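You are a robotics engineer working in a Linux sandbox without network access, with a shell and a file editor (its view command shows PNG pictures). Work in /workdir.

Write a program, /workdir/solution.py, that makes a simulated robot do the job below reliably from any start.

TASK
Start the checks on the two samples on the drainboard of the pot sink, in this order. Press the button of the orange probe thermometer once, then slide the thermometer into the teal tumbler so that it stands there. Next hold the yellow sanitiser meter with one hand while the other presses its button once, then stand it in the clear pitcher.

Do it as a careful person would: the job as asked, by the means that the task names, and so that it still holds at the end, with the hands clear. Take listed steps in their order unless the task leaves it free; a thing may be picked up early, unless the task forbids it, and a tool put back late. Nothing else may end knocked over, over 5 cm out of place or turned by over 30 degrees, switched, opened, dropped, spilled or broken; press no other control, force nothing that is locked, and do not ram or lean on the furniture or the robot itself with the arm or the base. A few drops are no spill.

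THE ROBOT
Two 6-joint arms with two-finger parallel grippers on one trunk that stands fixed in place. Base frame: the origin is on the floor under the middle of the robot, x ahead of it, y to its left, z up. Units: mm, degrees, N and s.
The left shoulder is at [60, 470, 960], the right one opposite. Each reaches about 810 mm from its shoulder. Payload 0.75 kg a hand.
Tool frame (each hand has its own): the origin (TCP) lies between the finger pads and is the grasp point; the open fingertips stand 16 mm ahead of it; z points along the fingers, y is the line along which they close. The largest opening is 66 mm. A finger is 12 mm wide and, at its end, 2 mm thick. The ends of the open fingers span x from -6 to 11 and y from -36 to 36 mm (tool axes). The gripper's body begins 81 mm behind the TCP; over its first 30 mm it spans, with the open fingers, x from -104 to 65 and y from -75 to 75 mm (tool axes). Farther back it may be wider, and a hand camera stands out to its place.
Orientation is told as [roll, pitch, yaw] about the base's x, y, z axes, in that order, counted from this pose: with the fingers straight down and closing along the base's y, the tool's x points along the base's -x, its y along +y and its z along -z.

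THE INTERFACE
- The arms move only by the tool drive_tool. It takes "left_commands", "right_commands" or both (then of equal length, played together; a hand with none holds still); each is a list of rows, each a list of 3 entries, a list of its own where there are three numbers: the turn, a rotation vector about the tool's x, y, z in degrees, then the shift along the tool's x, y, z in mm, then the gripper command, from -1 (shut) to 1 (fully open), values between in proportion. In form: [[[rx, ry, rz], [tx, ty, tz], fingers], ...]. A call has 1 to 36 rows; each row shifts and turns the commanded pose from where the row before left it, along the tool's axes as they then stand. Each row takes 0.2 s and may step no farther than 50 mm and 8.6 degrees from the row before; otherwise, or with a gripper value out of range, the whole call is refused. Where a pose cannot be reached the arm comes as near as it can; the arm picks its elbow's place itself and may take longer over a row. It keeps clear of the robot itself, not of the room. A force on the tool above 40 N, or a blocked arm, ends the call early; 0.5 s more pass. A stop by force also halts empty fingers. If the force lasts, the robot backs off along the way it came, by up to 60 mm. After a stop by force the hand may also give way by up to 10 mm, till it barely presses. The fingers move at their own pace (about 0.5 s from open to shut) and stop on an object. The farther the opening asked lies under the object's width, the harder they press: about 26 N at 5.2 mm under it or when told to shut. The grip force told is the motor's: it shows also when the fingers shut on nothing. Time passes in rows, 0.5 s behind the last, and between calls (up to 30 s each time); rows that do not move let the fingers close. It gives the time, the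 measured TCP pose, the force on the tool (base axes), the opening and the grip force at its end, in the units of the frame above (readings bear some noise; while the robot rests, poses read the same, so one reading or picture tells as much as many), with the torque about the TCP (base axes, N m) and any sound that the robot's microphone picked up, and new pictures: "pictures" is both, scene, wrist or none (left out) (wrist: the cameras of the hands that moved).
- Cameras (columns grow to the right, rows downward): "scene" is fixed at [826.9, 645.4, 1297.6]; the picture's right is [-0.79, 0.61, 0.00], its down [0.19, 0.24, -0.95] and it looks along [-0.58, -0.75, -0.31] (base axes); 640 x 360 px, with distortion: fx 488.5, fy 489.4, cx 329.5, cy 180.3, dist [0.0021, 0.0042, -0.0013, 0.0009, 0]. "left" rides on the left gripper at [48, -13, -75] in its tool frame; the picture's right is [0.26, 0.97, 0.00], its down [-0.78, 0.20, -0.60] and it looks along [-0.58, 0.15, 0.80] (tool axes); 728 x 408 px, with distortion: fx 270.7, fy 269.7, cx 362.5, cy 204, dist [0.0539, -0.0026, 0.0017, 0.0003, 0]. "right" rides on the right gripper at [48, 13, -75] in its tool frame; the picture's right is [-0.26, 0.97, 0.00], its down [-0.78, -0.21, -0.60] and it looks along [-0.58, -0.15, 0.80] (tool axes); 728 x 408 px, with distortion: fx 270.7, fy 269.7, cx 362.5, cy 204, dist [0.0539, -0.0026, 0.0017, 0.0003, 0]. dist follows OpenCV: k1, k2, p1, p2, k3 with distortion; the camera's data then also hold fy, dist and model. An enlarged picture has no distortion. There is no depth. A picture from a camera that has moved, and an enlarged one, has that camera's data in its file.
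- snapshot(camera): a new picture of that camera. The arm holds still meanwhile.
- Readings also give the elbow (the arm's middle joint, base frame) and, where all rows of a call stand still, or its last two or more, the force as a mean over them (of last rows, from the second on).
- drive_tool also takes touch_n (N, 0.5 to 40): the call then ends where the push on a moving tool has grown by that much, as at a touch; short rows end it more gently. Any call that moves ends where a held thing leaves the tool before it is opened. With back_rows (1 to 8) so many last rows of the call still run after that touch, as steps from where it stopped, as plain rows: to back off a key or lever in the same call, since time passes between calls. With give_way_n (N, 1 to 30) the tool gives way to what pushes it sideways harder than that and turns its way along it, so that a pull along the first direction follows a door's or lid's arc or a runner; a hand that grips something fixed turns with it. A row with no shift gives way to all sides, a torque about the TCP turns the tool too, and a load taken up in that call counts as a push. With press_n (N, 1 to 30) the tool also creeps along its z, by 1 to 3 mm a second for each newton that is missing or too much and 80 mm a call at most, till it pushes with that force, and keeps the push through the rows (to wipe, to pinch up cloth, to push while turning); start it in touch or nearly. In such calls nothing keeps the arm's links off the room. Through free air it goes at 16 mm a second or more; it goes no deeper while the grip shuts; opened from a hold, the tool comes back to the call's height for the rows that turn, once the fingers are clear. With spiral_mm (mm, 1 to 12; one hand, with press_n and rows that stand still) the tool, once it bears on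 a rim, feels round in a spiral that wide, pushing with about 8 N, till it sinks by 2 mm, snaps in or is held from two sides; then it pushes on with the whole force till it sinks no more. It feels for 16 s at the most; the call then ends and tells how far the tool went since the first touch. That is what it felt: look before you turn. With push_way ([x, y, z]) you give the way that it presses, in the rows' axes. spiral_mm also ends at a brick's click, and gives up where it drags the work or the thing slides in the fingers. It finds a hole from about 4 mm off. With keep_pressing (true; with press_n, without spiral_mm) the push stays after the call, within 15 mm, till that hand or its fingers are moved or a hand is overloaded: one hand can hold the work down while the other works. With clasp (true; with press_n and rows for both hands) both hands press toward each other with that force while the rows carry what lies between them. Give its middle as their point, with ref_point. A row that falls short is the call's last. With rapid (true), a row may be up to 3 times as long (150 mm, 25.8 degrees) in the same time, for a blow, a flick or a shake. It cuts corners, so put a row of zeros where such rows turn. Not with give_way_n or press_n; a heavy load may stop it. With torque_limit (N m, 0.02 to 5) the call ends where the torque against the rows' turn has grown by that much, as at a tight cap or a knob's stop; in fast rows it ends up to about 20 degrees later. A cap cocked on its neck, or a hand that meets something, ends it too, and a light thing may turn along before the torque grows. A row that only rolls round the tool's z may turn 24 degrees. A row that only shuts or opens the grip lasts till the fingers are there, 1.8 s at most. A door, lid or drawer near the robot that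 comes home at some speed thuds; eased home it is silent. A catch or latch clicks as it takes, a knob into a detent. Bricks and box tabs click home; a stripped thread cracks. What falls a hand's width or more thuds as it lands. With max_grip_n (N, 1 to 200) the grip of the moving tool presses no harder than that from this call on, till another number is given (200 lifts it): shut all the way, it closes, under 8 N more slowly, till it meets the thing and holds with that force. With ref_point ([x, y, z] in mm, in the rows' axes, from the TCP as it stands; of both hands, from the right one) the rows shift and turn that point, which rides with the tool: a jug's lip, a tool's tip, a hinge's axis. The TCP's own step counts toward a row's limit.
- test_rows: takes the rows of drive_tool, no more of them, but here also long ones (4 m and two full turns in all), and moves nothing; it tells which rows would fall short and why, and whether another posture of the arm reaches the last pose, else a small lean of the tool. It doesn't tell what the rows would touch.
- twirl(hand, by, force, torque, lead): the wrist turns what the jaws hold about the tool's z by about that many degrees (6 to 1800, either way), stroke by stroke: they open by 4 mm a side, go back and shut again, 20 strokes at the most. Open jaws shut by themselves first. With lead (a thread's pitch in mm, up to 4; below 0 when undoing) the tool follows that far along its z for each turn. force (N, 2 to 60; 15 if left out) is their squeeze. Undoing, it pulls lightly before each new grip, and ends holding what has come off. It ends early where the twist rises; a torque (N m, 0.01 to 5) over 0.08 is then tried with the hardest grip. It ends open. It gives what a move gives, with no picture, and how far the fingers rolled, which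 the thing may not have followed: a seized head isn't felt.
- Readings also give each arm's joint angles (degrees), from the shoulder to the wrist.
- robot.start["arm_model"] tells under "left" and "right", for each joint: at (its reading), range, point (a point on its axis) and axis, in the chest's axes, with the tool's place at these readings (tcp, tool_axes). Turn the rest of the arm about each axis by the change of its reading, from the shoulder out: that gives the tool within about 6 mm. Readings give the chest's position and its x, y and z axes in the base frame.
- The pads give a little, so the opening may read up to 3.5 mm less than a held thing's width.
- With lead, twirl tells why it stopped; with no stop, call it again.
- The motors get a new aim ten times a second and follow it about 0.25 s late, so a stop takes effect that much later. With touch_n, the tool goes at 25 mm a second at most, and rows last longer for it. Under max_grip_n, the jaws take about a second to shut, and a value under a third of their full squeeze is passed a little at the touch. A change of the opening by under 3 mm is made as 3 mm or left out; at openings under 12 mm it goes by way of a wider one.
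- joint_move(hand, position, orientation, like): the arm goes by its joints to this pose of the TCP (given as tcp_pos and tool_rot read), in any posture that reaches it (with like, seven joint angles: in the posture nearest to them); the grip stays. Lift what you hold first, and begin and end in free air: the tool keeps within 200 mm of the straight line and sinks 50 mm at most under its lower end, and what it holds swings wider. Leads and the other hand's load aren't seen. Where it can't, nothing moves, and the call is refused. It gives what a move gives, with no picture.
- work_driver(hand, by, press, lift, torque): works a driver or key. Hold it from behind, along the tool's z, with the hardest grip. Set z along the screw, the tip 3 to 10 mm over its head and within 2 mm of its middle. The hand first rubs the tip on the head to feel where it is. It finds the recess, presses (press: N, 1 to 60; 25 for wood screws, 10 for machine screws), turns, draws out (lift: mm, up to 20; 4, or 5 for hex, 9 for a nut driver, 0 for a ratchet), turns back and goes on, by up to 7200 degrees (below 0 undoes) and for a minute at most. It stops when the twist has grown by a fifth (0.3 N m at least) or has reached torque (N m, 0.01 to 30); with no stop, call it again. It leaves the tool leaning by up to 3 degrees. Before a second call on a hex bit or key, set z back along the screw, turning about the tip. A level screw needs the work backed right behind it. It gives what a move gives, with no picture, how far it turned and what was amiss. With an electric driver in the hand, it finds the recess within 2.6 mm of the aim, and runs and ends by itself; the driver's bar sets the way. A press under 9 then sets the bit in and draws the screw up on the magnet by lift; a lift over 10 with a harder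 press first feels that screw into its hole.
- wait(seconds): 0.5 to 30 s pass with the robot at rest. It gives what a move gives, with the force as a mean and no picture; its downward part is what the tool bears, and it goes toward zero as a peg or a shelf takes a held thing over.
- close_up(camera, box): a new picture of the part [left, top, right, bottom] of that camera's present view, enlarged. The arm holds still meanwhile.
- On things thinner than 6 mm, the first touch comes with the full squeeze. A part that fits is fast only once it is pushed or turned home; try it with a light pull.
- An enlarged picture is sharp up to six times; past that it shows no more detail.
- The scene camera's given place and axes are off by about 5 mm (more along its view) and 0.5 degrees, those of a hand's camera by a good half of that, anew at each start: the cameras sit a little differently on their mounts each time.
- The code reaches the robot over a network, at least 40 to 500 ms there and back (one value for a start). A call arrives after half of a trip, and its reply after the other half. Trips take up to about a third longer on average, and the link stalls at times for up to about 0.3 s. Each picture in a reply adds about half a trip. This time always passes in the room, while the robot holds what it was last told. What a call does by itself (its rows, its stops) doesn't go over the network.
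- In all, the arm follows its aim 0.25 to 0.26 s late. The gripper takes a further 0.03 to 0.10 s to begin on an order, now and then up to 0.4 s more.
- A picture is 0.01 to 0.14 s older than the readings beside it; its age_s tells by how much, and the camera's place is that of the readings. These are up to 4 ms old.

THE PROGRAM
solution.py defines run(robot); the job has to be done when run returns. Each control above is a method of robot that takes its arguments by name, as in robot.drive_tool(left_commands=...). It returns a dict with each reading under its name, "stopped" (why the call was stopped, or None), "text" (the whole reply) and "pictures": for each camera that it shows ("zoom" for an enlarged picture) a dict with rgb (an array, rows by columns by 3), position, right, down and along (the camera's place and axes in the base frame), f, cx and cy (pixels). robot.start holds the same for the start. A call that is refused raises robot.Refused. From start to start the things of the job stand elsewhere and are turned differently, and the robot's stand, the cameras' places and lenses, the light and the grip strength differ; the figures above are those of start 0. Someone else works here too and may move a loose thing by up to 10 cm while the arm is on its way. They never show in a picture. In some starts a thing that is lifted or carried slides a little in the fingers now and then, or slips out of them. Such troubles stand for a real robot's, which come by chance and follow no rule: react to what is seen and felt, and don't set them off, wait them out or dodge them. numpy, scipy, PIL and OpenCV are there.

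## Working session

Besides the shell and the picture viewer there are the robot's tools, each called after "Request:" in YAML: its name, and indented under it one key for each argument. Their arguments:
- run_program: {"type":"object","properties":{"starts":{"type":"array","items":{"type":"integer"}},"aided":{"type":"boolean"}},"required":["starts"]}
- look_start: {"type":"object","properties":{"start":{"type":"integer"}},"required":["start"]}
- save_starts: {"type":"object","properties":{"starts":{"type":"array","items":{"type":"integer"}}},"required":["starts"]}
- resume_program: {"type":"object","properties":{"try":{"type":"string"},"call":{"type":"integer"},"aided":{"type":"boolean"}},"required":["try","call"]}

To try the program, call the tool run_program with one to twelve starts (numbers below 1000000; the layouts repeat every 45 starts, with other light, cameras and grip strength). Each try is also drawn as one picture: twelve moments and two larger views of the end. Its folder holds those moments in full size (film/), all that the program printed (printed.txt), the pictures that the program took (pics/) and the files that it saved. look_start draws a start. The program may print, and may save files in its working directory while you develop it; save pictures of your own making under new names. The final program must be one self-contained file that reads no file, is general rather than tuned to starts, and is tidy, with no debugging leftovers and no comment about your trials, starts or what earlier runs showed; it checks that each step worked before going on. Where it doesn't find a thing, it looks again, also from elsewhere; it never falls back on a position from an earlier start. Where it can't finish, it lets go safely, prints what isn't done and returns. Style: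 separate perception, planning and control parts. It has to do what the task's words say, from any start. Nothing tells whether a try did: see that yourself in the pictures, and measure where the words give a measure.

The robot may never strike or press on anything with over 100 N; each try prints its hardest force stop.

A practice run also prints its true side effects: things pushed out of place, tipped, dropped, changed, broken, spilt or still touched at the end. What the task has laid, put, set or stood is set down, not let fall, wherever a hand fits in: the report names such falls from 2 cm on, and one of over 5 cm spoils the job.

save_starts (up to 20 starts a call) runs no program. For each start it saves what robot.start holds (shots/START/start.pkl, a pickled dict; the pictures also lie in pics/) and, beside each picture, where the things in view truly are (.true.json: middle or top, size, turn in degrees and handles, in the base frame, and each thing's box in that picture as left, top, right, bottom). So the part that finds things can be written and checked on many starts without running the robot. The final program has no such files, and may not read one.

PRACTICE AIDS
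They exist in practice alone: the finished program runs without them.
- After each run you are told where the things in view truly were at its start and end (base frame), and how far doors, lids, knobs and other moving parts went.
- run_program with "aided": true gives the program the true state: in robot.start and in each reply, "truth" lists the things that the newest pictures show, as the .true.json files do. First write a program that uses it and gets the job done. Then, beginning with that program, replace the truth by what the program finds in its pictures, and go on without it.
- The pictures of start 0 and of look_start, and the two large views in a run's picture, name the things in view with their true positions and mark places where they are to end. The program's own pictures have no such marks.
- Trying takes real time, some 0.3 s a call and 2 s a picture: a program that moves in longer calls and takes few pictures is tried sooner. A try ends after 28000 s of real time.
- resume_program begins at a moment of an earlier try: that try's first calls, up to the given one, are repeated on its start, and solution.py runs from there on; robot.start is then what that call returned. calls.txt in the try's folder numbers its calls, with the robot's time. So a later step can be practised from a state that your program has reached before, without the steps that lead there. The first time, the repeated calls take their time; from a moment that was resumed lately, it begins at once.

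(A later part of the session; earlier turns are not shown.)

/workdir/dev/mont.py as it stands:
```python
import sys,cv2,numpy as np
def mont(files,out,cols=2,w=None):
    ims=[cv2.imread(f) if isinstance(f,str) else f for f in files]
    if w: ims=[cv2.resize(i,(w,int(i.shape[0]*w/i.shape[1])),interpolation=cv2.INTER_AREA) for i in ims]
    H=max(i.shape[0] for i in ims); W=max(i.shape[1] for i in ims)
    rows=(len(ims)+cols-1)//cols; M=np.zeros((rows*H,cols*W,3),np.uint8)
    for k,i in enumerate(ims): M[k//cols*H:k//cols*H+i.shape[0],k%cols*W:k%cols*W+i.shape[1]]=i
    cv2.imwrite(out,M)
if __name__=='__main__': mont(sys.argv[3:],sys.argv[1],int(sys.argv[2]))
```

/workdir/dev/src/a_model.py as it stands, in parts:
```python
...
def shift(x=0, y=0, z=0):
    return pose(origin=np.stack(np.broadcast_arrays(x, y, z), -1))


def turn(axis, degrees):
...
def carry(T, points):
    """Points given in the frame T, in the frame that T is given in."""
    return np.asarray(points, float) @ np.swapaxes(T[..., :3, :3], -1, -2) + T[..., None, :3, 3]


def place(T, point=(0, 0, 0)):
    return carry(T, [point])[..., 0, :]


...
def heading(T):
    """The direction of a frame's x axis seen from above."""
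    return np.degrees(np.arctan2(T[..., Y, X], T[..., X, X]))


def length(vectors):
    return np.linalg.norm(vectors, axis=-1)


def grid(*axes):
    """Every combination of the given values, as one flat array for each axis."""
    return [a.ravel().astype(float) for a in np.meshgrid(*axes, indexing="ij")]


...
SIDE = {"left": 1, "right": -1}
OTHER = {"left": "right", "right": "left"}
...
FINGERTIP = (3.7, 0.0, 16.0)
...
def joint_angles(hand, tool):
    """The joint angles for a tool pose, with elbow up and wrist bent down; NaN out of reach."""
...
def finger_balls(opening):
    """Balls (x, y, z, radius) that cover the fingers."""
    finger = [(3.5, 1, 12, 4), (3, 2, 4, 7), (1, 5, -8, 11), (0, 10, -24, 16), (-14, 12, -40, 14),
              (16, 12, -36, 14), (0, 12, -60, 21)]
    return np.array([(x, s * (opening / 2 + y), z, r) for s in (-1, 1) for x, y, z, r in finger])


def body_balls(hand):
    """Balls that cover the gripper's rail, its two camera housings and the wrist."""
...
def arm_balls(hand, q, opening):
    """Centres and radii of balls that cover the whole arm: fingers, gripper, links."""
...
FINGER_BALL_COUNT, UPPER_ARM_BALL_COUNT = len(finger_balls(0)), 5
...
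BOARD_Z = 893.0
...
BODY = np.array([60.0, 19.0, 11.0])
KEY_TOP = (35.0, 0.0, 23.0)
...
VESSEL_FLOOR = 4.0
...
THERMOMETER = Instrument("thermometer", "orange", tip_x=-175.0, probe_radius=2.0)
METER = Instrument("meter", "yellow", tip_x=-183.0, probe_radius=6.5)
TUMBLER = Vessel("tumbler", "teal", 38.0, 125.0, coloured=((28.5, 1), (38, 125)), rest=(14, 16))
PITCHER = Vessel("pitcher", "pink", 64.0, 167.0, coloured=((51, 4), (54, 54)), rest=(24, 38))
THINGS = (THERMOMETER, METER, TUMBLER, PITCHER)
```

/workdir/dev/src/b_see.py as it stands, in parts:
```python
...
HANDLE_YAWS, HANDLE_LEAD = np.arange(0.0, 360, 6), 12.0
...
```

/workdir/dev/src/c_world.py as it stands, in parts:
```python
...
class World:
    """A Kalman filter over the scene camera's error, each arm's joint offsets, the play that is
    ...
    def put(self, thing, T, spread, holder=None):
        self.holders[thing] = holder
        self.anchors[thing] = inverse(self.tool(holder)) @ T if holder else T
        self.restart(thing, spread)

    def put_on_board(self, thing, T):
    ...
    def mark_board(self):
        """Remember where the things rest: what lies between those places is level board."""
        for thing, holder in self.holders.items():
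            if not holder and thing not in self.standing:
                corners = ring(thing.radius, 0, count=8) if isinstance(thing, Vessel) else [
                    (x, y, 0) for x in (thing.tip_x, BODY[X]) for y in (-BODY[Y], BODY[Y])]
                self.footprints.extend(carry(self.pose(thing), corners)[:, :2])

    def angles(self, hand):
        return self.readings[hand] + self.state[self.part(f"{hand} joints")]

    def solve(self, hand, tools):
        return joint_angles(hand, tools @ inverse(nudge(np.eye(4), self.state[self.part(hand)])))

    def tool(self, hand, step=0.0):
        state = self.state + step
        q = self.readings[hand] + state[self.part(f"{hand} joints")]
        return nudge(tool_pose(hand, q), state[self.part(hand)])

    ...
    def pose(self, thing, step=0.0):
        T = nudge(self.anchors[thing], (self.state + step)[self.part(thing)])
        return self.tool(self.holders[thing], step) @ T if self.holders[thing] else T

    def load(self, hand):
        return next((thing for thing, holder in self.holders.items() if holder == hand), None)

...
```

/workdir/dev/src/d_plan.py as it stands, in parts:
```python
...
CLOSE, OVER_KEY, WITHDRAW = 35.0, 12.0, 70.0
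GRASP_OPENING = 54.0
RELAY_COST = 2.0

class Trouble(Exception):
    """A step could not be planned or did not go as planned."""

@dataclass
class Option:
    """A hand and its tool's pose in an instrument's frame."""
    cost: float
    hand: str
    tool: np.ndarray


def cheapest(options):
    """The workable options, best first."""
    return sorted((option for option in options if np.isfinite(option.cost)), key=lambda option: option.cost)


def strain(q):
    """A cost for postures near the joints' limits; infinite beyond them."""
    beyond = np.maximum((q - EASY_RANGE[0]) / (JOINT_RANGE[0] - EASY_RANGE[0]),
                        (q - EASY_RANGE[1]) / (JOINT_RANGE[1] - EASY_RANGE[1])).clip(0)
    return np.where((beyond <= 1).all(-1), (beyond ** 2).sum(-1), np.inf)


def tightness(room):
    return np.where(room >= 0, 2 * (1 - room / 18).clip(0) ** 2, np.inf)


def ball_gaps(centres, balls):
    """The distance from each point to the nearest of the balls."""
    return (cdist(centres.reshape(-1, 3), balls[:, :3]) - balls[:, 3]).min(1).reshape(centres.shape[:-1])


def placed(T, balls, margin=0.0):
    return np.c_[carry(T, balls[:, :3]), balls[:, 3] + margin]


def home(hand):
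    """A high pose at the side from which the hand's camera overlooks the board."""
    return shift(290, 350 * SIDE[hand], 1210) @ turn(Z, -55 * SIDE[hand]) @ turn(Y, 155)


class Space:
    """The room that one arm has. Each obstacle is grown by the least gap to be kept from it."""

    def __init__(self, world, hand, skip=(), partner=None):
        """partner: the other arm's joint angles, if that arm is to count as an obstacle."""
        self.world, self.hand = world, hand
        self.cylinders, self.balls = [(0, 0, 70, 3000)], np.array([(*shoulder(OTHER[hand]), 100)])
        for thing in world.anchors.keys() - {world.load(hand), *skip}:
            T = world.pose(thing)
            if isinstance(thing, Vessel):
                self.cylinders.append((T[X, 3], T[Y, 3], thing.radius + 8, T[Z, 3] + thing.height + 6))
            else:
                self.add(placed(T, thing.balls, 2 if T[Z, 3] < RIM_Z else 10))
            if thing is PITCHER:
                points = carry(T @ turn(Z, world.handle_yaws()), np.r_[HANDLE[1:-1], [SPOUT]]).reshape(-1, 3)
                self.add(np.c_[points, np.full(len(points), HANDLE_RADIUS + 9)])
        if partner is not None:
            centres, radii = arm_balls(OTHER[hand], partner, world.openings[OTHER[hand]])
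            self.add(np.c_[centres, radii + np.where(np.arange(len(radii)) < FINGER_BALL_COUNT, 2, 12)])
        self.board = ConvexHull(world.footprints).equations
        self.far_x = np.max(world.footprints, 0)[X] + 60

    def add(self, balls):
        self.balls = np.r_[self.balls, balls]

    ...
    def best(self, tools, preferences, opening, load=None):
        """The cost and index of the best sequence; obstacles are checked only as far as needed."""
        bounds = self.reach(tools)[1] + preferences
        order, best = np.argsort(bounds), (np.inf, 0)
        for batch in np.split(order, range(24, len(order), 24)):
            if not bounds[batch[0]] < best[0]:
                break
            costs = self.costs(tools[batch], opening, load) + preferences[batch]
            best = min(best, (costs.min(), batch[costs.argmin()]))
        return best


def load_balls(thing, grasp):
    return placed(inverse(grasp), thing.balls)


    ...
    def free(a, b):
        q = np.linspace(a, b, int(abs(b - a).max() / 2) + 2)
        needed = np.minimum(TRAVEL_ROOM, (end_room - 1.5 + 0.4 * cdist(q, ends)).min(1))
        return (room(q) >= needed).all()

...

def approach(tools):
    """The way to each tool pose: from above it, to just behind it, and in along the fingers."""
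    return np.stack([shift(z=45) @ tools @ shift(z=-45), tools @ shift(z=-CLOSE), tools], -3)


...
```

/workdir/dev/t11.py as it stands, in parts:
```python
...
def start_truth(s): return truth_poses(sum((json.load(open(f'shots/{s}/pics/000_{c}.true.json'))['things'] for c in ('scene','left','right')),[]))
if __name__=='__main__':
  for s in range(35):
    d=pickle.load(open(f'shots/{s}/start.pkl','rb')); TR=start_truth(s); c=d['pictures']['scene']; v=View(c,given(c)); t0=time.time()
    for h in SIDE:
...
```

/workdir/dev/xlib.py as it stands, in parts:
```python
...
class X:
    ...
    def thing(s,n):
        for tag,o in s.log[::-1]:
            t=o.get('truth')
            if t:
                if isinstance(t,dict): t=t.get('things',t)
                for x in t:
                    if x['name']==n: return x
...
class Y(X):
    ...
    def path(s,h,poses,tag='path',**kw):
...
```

View /workdir/dev/m.png

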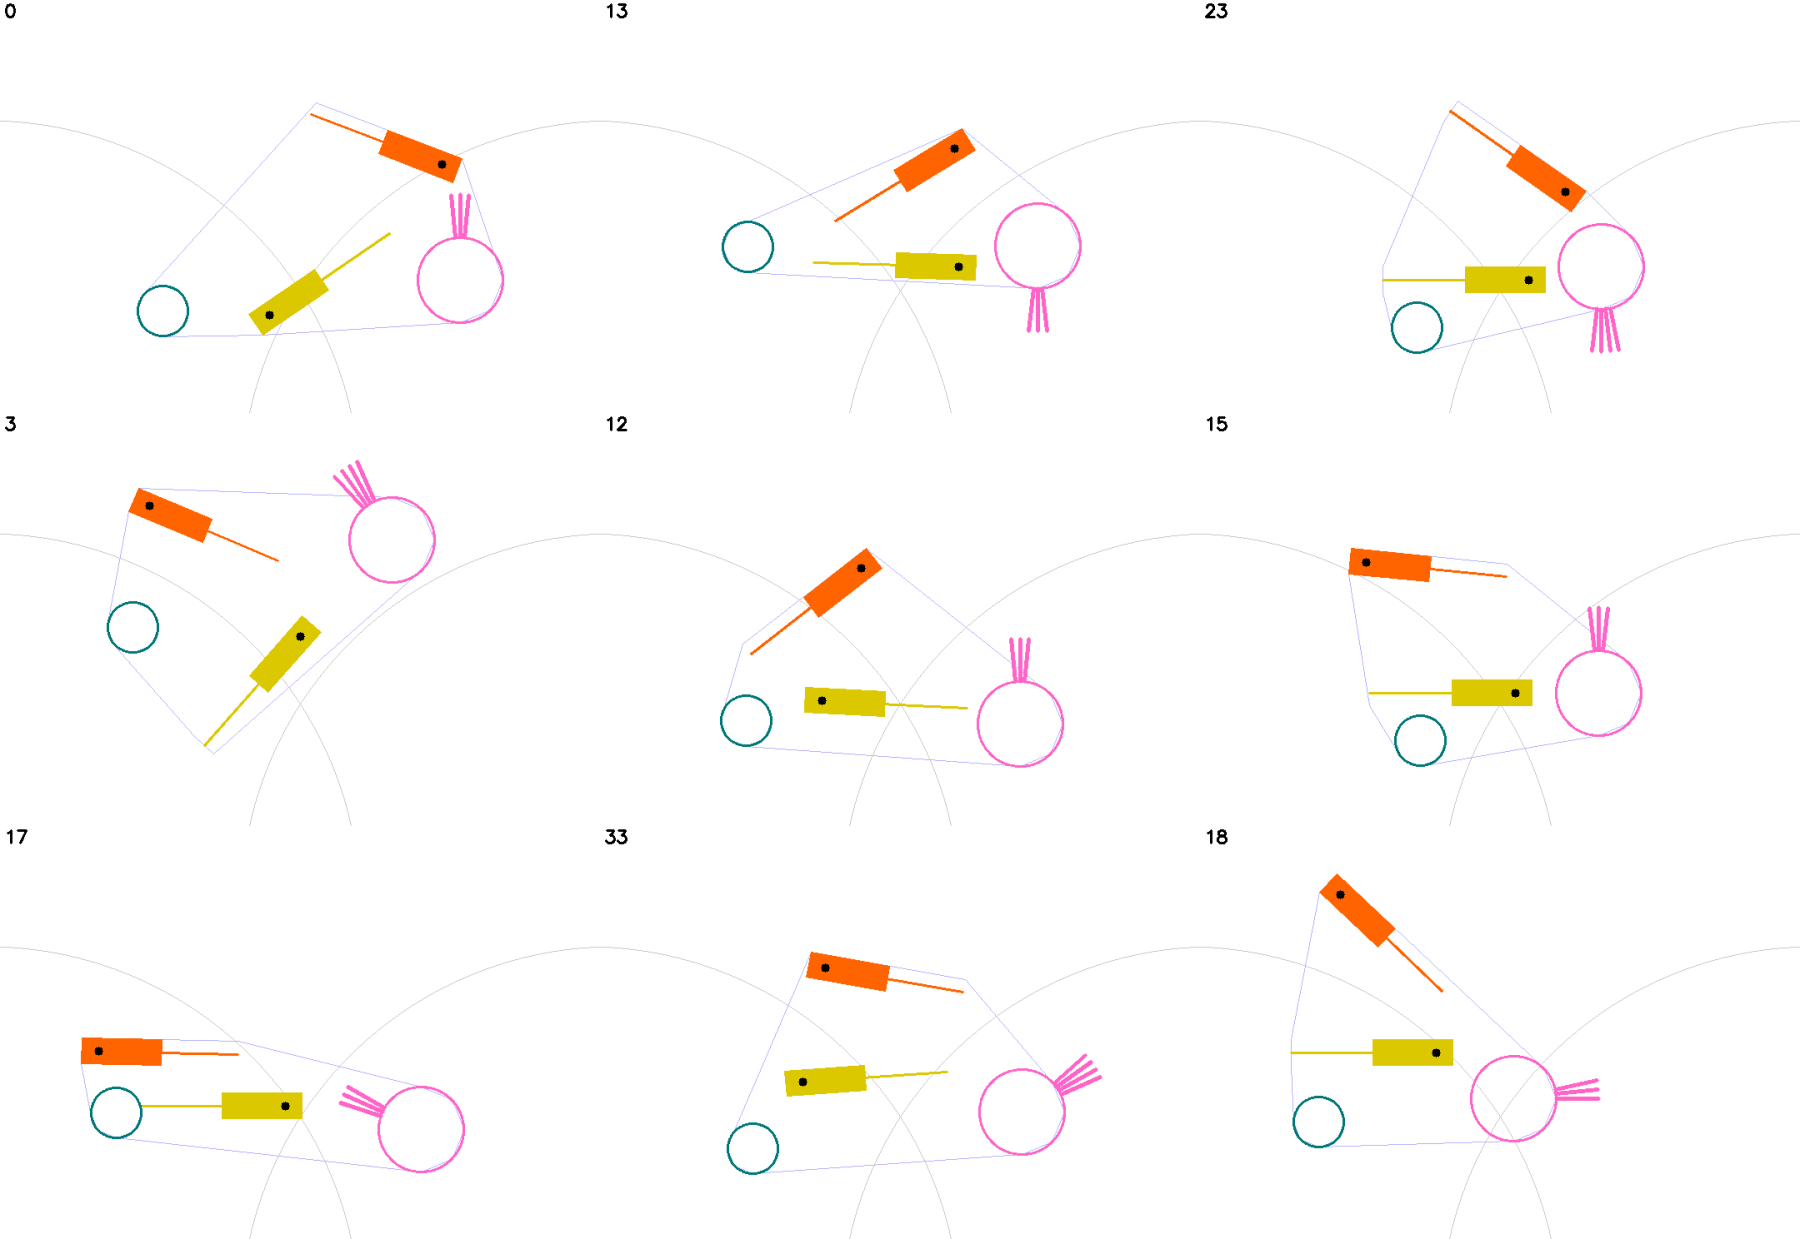

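```bash
cd /workdir; python3 - <<'E'
s=open('dev/src/d_plan.py').read()
a=s.index("def approach(tools)")
s=s[:a]+'''@dataclass
class Contacts:
    """Ways for a hand to come at an instrument, with their costs for each hand. A way is three
    tool poses in the instrument's frame: off the face, just short of the contact, and at it."""
    ways: np.ndarray
    costs: dict
    opening: float


def ways_to(tools, roll=0):
    """The ways to tool poses that are given for the button's face, rolled on to another face."""
    ways = np.stack([shift(z=45) @ tools @ shift(z=-45), tools @ shift(z=-CLOSE), tools], -3)
    return turn(X, roll)[..., None, :, :] @ ways


def presses():
    """The shut fingers' ways to the button; their lowest corner comes down on its middle."""
    tilt, lean, spin = grid((0, 15, 30, 43, 55), range(0, 360, 15), range(0, 360, 20))
    tilt, lean, spin = (a[(tilt > 0) | (lean == 0)] for a in (tilt, lean, spin))
    tools = turn(Z, lean) @ turn(Y, tilt) @ turn(Z, spin) @ turn(X, 180)
    lowest = FINGERTIP + np.tanh(-4 * tools[:, Z, :3]) * (4.5, 1.5, 0)
    ways = ways_to(shift(*KEY_TOP) @ tools @ pose(origin=-lowest))
    ways[:, :2] = shift(z=OVER_KEY) @ ways[:, :2]
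    return Contacts(ways, dict.fromkeys(SIDE, (tilt / 40) ** 2), 0.0)


def grasp_poses(along, tilt, flip, lean=0.0):
    """Grasps across an instrument's width. A tilt above zero puts the hand toward the button's
    end, a lean to one side. Without a flip the hand's camera looks toward the probe."""
    rise = 6 * abs(np.sin(np.radians(tilt))) + (GRASP_OPENING / 2 * abs(np.sin(np.radians(lean))) - 3).clip(0)
    tips = shift(along, 0, 4.5 - BODY[Z] + rise) @ turn(X, lean)
    return tips @ turn(Y, tilt) @ turn(Z, flip) @ turn(X, 180) @ shift(*np.negative(FINGERTIP))


def from_behind(grasp):
    return grasp[..., Z, Z] > 0


def insertions(thing, vessel):
    """Ways into a vessel, as the instrument's poses in the vessel's frame, and their costs.
    Each ends leaning close to the rim, toward the button's side or away from it."""
    facing, side, first_lean = grid(range(0, 360, 15), (-1, 1), (0, -15, -30, -45))
    share = np.linspace(0, 1, 5)
    last_lean = side * np.degrees(np.arctan2(sum(vessel.rest), vessel.height - VESSEL_FLOOR))
    lean = first_lean[:, None] + np.outer(last_lean - first_lean, share)
    tip = shift(np.outer(side * vessel.rest[0], share), 0,
                np.linspace(vessel.height + 30, VESSEL_FLOOR + 2, len(share)))
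    poses = turn(Z, facing)[:, None] @ tip @ turn(Y, -90 - lean) @ shift(-thing.tip_x)
    return poses, ((last_lean - first_lean) / 35) ** 2


class Planner:
    """Chooses hands, grasps and poses from what the world holds."""

    ALONG, TILT, FLIP = grid((-42, -25, -8, 10, 28, 44), range(-50, 51, 10), (0, 180))
    GRASPS = grasp_poses(ALONG, TILT, FLIP)
    GRASP_COSTS = ((ALONG + 5) / 50) ** 2 + (TILT / 45) ** 2

    def __init__(self, world):
        self.world = world
        self.shunned = []

    def shun(self, hand):
        """Keep away from the hand's present pose in later choices."""
        self.shunned.append((hand, self.world.tool(hand)))

    def _dislike(self, hand, tools):
        costs = np.zeros(len(tools))
        for other, T in self.shunned:
            cosine = (np.einsum("nij,ij->n", tools[:, :3, :3], T[:3, :3]) - 1) / 2
            costs += 3 * (other == hand) * (cosine > 0.93) * (length(place(tools) - place(T)) < 110)
        return costs

    def choose(self, thing, contacts):
        """The best hand and way to the instrument where it now is, and the cost."""
        world, best = self.world, (np.inf, None, None)
        holder, tools = world.holders[thing], world.pose(thing) @ contacts.ways
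        for hand in sorted(SIDE.keys() - {holder}):
            space = Space(world, hand, [thing], world.angles(holder) if holder else None)
            costs = contacts.costs[hand] + self._dislike(hand, tools[:, 1])
            cost, index = space.best(tools, costs, contacts.opening)
            if cost < best[0]:
                best = cost, hand, contacts.ways[index]
        return best

    def meeting(self, thing, contacts):
        """The pose at which to hold an instrument up for the other hand to come at it."""
        world, holder, grasp = self.world, self.world.holders[thing], self.world.grasp(thing)
        hand = OTHER[holder]
        gripper = np.r_[finger_balls(contacts.opening), body_balls(hand)]
        holding = placed(grasp, holder_balls(holder, world.openings[holder]))
        room = (ball_gaps(carry(contacts.ways, gripper[:, :3]), holding) - gripper[:, 3]).min((1, 2))
        way_costs = contacts.costs[hand] + tightness(room)
        few = np.argsort(way_costs)[:min(40, np.isfinite(way_costs).sum())]

        x, y, z, yaw, pitch, roll = grid((340, 420), (-70, 0, 70), (1040, 1130, 1200),
                                         range(0, 360, 30), (-90, -60, -30, 0, 30), range(0, 360, 45))
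        poses = shift(x, y, z) @ turn(Z, yaw) @ turn(Y, pitch) @ turn(X, roll)
        spaces = {name: Space(world, name, [thing]) for name in SIDE}
        costs = (z - BOARD_Z) / 400 + self._dislike(holder, poses @ grasp)
        costs += 2 * spaces[holder].reach((poses @ grasp)[:, None])[1]
        facing = spaces[hand].reach(poses[:, None, None] @ contacts.ways[few[:8], 2:])[1]
        likely = np.argsort(costs + np.minimum(facing.min(1, initial=np.inf), 3))[:600]
        poses, costs = poses[likely], costs[likely]
        costs += spaces[holder].costs((poses @ grasp)[:, None], world.openings[holder], load_balls(thing, grasp))
        reach = spaces[hand].reach(poses[:, None, None] @ contacts.ways[few, ::2])[1]
        bounds, best = costs + (reach + way_costs[few]).min(1, initial=np.inf), (np.inf, None)
        for index in np.argsort(bounds)[:60]:
            if not bounds[index] < best[0]:
                break
            space = Space(world, hand, [thing], world.solve(holder, poses[index] @ grasp))
            tools = poses[index] @ contacts.ways[few]
            cost = costs[index] + space.best(tools, contacts.costs[hand][few], contacts.opening)[0]
            if cost < best[0]:
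                best = cost, poses[index]
        if best[1] is None:
            raise Trouble(f"no place for both hands to meet at the {thing.name}")
        return best[1]

    def insertion(self, thing, vessel, hand, grasp):
        """The cost of the best way into the vessel with this grasp, and its poses."""
        poses, costs = insertions(thing, vessel)
        poses = poses @ turn(X, 180 * from_behind(grasp))
        tools = self.world.pose(vessel) @ poses @ grasp
        costs = costs + self._dislike(hand, tools[:, 0])
        costs += tools[:, 0, Z, X] < 0  # The hand's camera sees the vessel only from the upper side.
        tools = np.concatenate([tools, tools[:, -1:] @ shift(z=-WITHDRAW)], 1)
        cost, index = Space(self.world, hand, [thing]).best(tools, costs, GRASP_OPENING)
        return cost, poses[index]

    def prospects(self, thing, vessel):
        """For each hand and grasp, what it still costs to get the instrument into the vessel."""
        costs = {hand: np.full(len(self.GRASPS), np.inf) for hand in SIDE}
        for hand, index in product(SIDE, np.flatnonzero((self.ALONG > -10) & (self.TILT >= -30))):
            costs[hand][index] = self.insertion(thing, vessel, hand, self.GRASPS[index])[0]
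        for _ in range(2):
            passed_on = self.passed_on(costs)
            costs = {hand: np.minimum(costs[hand], passed_on[hand]) for hand in SIDE}
        return costs

    def passed_on(self, costs):
        """The same costs for grasps from which the instrument first goes to the other hand."""
        clash = np.where(abs(self.ALONG[:, None] - self.ALONG) < 30, np.inf, 0)
        return {hand: HANDOVER_COST + (clash + self.GRASP_COSTS + costs[OTHER[hand]]).min(1) for hand in SIDE}

    def picks(self, prospects):
        """Grasps on a lying instrument. For a long reach the hand may lean to one side."""
        index, lean = grid(range(len(self.GRASPS)), (0, -8, 8, -15, 15, -21, 21, -26, 26))
        index = index.astype(int)
        ways = ways_to(grasp_poses(self.ALONG[index], self.TILT[index], self.FLIP[index], lean))
        costs = self.GRASP_COSTS[index] + (lean / 10) ** 2
        return Contacts(ways, {hand: costs + prospects[hand][index] for hand in SIDE}, GRASP_OPENING)

    def takes(self, thing, prospects):
        """Grasps on a held instrument, from the side that the holding hand leaves free."""
        ways = ways_to(self.GRASPS, 0 if from_behind(self.world.grasp(thing)) else 180)
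        return Contacts(ways, {hand: self.GRASP_COSTS + prospects[hand] for hand in SIDE}, GRASP_OPENING)


'''
a=s.index("@dataclass\nclass Option"); b=s.index("def strain(q)")
s=s[:a]+s[b:]
s=s.replace("RELAY_COST = 2.0","HANDOVER_COST = 2.5")
s=s.replace('''    return np.where(room >= 0, 2 * (1 - room / 18).clip(0) ** 2, np.inf)''','''    """A cost for narrow gaps; the obstacles' margins may be used up, but at a high price."""
    return np.where(room > -6, 2 * (1 - room / 18).clip(0) ** 2 - 0.7 * room.clip(None, 0), np.inf)''')
s=s.replace('''            centres, radii = arm_balls(OTHER[hand], partner, world.openings[OTHER[hand]])
            self.add(np.c_[centres, radii + np.where(np.arange(len(radii)) < FINGER_BALL_COUNT, 2, 12)])
''','''            centres, radii = arm_balls(OTHER[hand], partner, world.openings[OTHER[hand]])
            self.add(np.c_[centres, radii + partner_margins(len(radii))])
''')
s=s.replace('''def home(hand):''','''def partner_margins(count):
    return np.where(np.arange(count) < FINGER_BALL_COUNT, 0, 15)


def home(hand):''')
s=s.replace('''        holding = placed(grasp, holder_balls(holder, world.openings[holder]))
''','''        holding = np.r_[finger_balls(world.openings[holder]), body_balls(holder)]
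        holding = placed(grasp, holding, partner_margins(len(holding)))
''')
s=s.replace("for batch in np.split(order, range(24, len(order), 24)):","for batch in np.split(order, range(32, len(order), 32)):")
open('dev/src/d_plan.py','w').write(s)
E
cat > dev/t13.py <<'E'
import sys; sys.path.insert(0,'dev')
from t11 import *
exec(open('dev/src/c_world.py').read()+open('dev/src/d_plan.py').read())
def true_world(s):
    d=pickle.load(open(f'shots/{s}/start.pkl','rb')); TR=start_truth(s); w=World(d)
    if PITCHER not in TR: TR[PITCHER]=shift(380,-130,BOARD_Z)
    for th in THINGS: w.put_on_board(th,TR[th])
    w.handle_scores=-100.*(abs((HANDLE_YAWS-heading(TR[PITCHER])+180)%360-180)>7)
    for h in SIDE: w.readings[h]=joint_angles(h,home(h))
    w.mark_board(); return w
def desc(c,h,way):
    if h is None: return 'NONE'
    G=way[2]; bk=from_behind(G); G=turn(X,180*bk)@G; z=G[:3,2]; tip=place(G,FINGERTIP)
    return f"{h[0]}{c:.1f} g{tip[0]:.0f} b{np.degrees(np.arctan2(-z[0],-z[2])):.0f} s{np.degrees(np.arcsin(G[2,1])):.0f}{'A' if G[0,0]>0 else 'B'}{'k' if bk else ''}"
def grab(w,th,h,way):
    T=w.pose(th); w.readings[h]=w.solve(h,T@way[2]); w.openings[h]=38; w.put(th,T,w.HELD_SPREAD,h); o=OTHER[h]; w.readings[o]=joint_angles(o,home(o)); w.openings[o]=66
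def meet(w,P,th,C):
    h=w.holders[th]; T=P.meeting(th,C); w.readings[h]=w.solve(h,T@w.grasp(th)); return P.choose(th,C)
if __name__=='__main__':
  for s in map(int,sys.argv[1:]):
    w=true_world(s); P=Planner(w); t0=time.time(); c,h,way=P.choose(THERMOMETER,presses()); out=f"{s}: press "+(f"{h[0]}{c:.1f} t{np.degrees(np.arccos(-way[2][2,2])):.0f}" if h else 'NONE')
    for th,v in ((THERMOMETER,TUMBLER),(METER,PITCHER)):
      try:
        V=P.prospects(th,v); r=P.choose(th,P.picks(P.passed_on(V) if th is METER else V)); out+=' | '+desc(*r)
        if r[1] is None: raise Trouble('')
        grab(w,th,*r[1:])
        if th is METER:
            r=meet(w,P,th,P.takes(th,V)); out+=' > '+desc(*r); grab(w,th,*r[1:]); r=meet(w,P,th,presses()); out+=f' P{r[0]:.1f}'
        for k in range(3):
            h=w.holders[th]; c=P.insertion(th,v,h,w.grasp(th))[0]
            if c<HANDOVER_COST+(P.GRASP_COSTS+V[OTHER[h]]).min(): out+=f' ins {c:.1f}'; break
            r=meet(w,P,th,P.takes(th,V)); out+=' > '+desc(*r); grab(w,th,*r[1:])
      except Trouble as e: out+=' FAIL '+str(e)
      w.put(THERMOMETER,w.pose(TUMBLER)@shift(0,0,4+175)@turn(Y,-90),w.LOOSE_SPREAD)
    print(out,f'({time.time()-t0:.0f}s)',flush=True)
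E
export OMP_NUM_THREADS=1; python3 dev/t13.py $(seq 0 2 34) > /tmp/a.txt & python3 dev/t13.py $(seq 1 2 34) > /tmp/b.txt; wait; cat /tmp/a.txt /tmp/b.txt | grep -v array | sort -n
```

```text
0: press r2.3 t43 | r7.3 g-42 b30 s8A > l0.1 g10 b10 s0Ak ins 0.0 | l3.3 g-8 b10 s0A > r0.8 g28 b20 s0Ak P0.0 ins 0.0 (2s)
1: press l0.1 t15 | l0.1 g10 b10 s0A ins 0.0 | l3.6 g-25 b-20 s0B > r0.7 g10 b10 s0Ak P0.0 ins 0.6 (2s)
2: press r1.0 t30 | r3.0 g10 b-20 s-8A ins 1.0 | r6.5 g-42 b-20 s0B > l3.2 g-8 b-0 s0Ak P0.0 > r0.7 g28 b20 s0A ins 0.0 (2s)
3: press l1.2 t43 | l8.4 g28 b11 s26A ins 0.0 | l5.3 g-8 b-20 s0B > r2.6 g28 b10 s-0Bk P0.0 ins 2.1 (2s)
4: press l0.6 t30 | l1.8 g-8 b30 s0A ins 0.0 | l3.6 g-25 b-20 s0A > r0.7 g10 b10 s0Ak P0.1 ins 0.5 (2s)
5: press l1.2 t43 | l7.3 g10 b-21 s21A ins 0.7 | l3.7 g-25 b-0 s0B > r1.0 g10 b10 s0Ak P0.0 ins 0.9 (2s)
6: press l0.1 t15 | l0.1 g-8 b10 s0A ins 0.0 | l3.3 g-25 b-0 s0A > r0.7 g10 b10 s0Ak P0.0 ins 0.5 (2s)
7: press l0.6 t30 | l1.8 g28 b20 s8A ins 0.0 | l4.8 g-8 b50 s0A > r1.6 g28 b20 s0Ak P0.0 ins 0.0 (2s)
8: press l0.6 t30 | l2.9 g10 b-10 s-15A ins 0.0 | l3.5 g-25 b-20 s0B > r0.7 g10 b10 s0Ak P0.0 ins 0.5 (2s)
9: press r0.8 t30 | r4.2 g-25 b-30 s-8A > l0.2 g10 b-0 s0Ak ins 0.0 | l4.5 g-25 b-30 s0B > r0.7 g28 b20 s0Ak P0.0 ins 0.0 (2s)
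10: press l0.7 t30 | l5.1 g-8 b21 s21A ins 0.0 | l4.4 g-42 b-20 s0B > r0.8 g10 b10 s0Ak P0.0 ins 0.7 (1s)
11: press l0.6 t30 | l0.4 g-8 b30 s0A ins 0.0 | l3.7 g-8 b10 s0A > r0.9 g28 b20 s0Ak P0.0 ins 0.0 (2s)
12: press l1.2 t43 | l2.9 g-8 b-20 s0B ins 2.2 | l3.3 g-8 b-0 s0A > r0.7 g28 b20 s0Ak P0.0 ins 0.1 (2s)
13: press r2.1 t55 | l7.0 g-42 b-40 s0B > r2.9 g-8 b-0 s0Ak > l0.4 g28 b-0 s0A ins 0.0 | l4.3 g-25 b-20 s8B > r0.7 g10 b10 s0Ak P0.0 ins 0.5 (3s)
14: press r1.2 t43 | r8.2 g-25 b-21 s-21B > l0.1 g10 b-0 s0Ak ins 0.0 | l3.2 g-8 b10 s0A > r0.7 g28 b20 s0Ak P0.0 ins 0.0 (2s)
15: press l0.6 t30 | l1.5 g10 b20 s8A ins 0.0 | l8.1 g-8 b-21 s-15B > r0.9 g10 b10 s0Ak P0.0 ins 0.5 (3s)
16: press l0.1 t15 | l0.1 g-8 b10 s0A ins 0.0 | l3.3 g-25 b-0 s0A > r0.7 g10 b10 s0Ak P0.0 ins 0.5 (3s)
17: press l0.2 t15 | l3.5 g44 b30 s8A ins 0.0 | l3.2 g-8 b-10 s0A > r0.7 g28 b20 s0Ak P0.0 ins 0.1 (2s)
18: press l1.2 t43 | l9.3 g-8 b-11 s26A ins 1.8 | l5.6 g-8 b10 s-8A > r1.2 g28 b20 s0Ak P0.0 ins 0.5 (2s)
19: press l0.8 t30 | l4.9 g-8 b11 s21A ins 0.0 | l3.9 g-25 b-20 s0B > r0.7 g10 b10 s0Ak P0.0 ins 0.6 (2s)
20: press l0.6 t30 | l3.1 g-8 b21 s15A ins 0.0 | l3.4 g-25 b-10 s0A > r0.7 g10 b20 s0Ak P0.1 ins 0.4 (3s)
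21: press r0.6 t30 | r4.0 g28 b20 s-8A > l0.4 g-8 b-0 s0Ak ins 0.0 | r6.0 g10 b10 s0A > l3.4 g-25 b-0 s0Ak P0.0 > r0.7 g28 b20 s0A ins 0.0 (3s)
22: press l0.6 t30 | l1.0 g10 b-10 s-8A ins 0.0 | l3.9 g-25 b-20 s0A > r1.0 g10 b10 s0Ak P0.0 ins 0.9 (2s)
23: press l2.1 t55 | r15.5 g-8 b32 s21A ins 1.7 | l7.8 g-25 b-21 s15A > r0.7 g10 b10 s0Ak P0.0 ins 0.5 (2s)
24: press r0.6 t15 | r3.6 g-25 b20 s0A > l0.1 g10 b-0 s0Ak ins 0.0 | l3.6 g-8 b-30 s0A > r0.7 g28 b20 s0Ak P0.0 ins 0.0 (3s)
25: press l0.3 t15 | l5.3 g44 b31 s15A ins 0.2 | l3.4 g-25 b-10 s0A > r0.7 g10 b10 s0Ak P0.0 ins 0.5 (2s)
26: press l0.1 t15 | l0.7 g-8 b-0 s0A ins 0.0 | l3.4 g-25 b-10 s0A > r0.7 g10 b10 s0Ak P0.0 ins 0.5 (3s)
27: press r1.2 t43 | r7.7 g10 b-11 s-26A ins 0.3 | r6.0 g10 b-10 s0A > l3.3 g-25 b-0 s0Ak P0.0 > r0.7 g28 b20 s0A ins 0.0 (2s)
28: press l0.6 t30 | l1.4 g28 b30 s0A ins 0.2 | l4.7 g44 b20 s0A > r1.0 g10 b10 s0Ak P0.0 ins 0.9 (2s)
29: press l0.6 t30 | l3.3 g10 b-10 s-15A ins 0.0 | l4.7 g-8 b-20 s-8A > r0.7 g28 b20 s0Ak P0.1 ins 0.0 (2s)
30: press r0.6 t30 | r4.9 g44 b20 s-8A > l0.0 g-8 b-0 s0Ak ins 0.0 | l3.6 g-25 b-20 s0B > r0.7 g28 b20 s0Ak P0.0 ins 0.0 (4s)
31: press l1.6 t43 | l11.6 g10 b22 s26A ins 0.0 | l3.3 g-25 b-0 s0A > r0.7 g10 b10 s0Ak P0.0 ins 0.5 (2s)
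32: press l0.6 t30 | l3.4 g10 b21 s-15A ins 0.0 | l3.4 g-25 b-10 s0A > r0.7 g10 b10 s0Ak P0.0 ins 0.5 (3s)
33: press l0.8 t30 | l5.3 g10 b21 s21A ins 0.0 | l6.8 g-8 b31 s-15A > r0.9 g28 b20 s0Ak P0.0 ins 0.1 (2s)
34: press l1.1 t30 | l7.6 g-8 b22 s26A ins 0.0 | l3.7 g-25 b-20 s0B > r0.7 g10 b10 s0Ak P0.1 ins 0.5 (2s)
```

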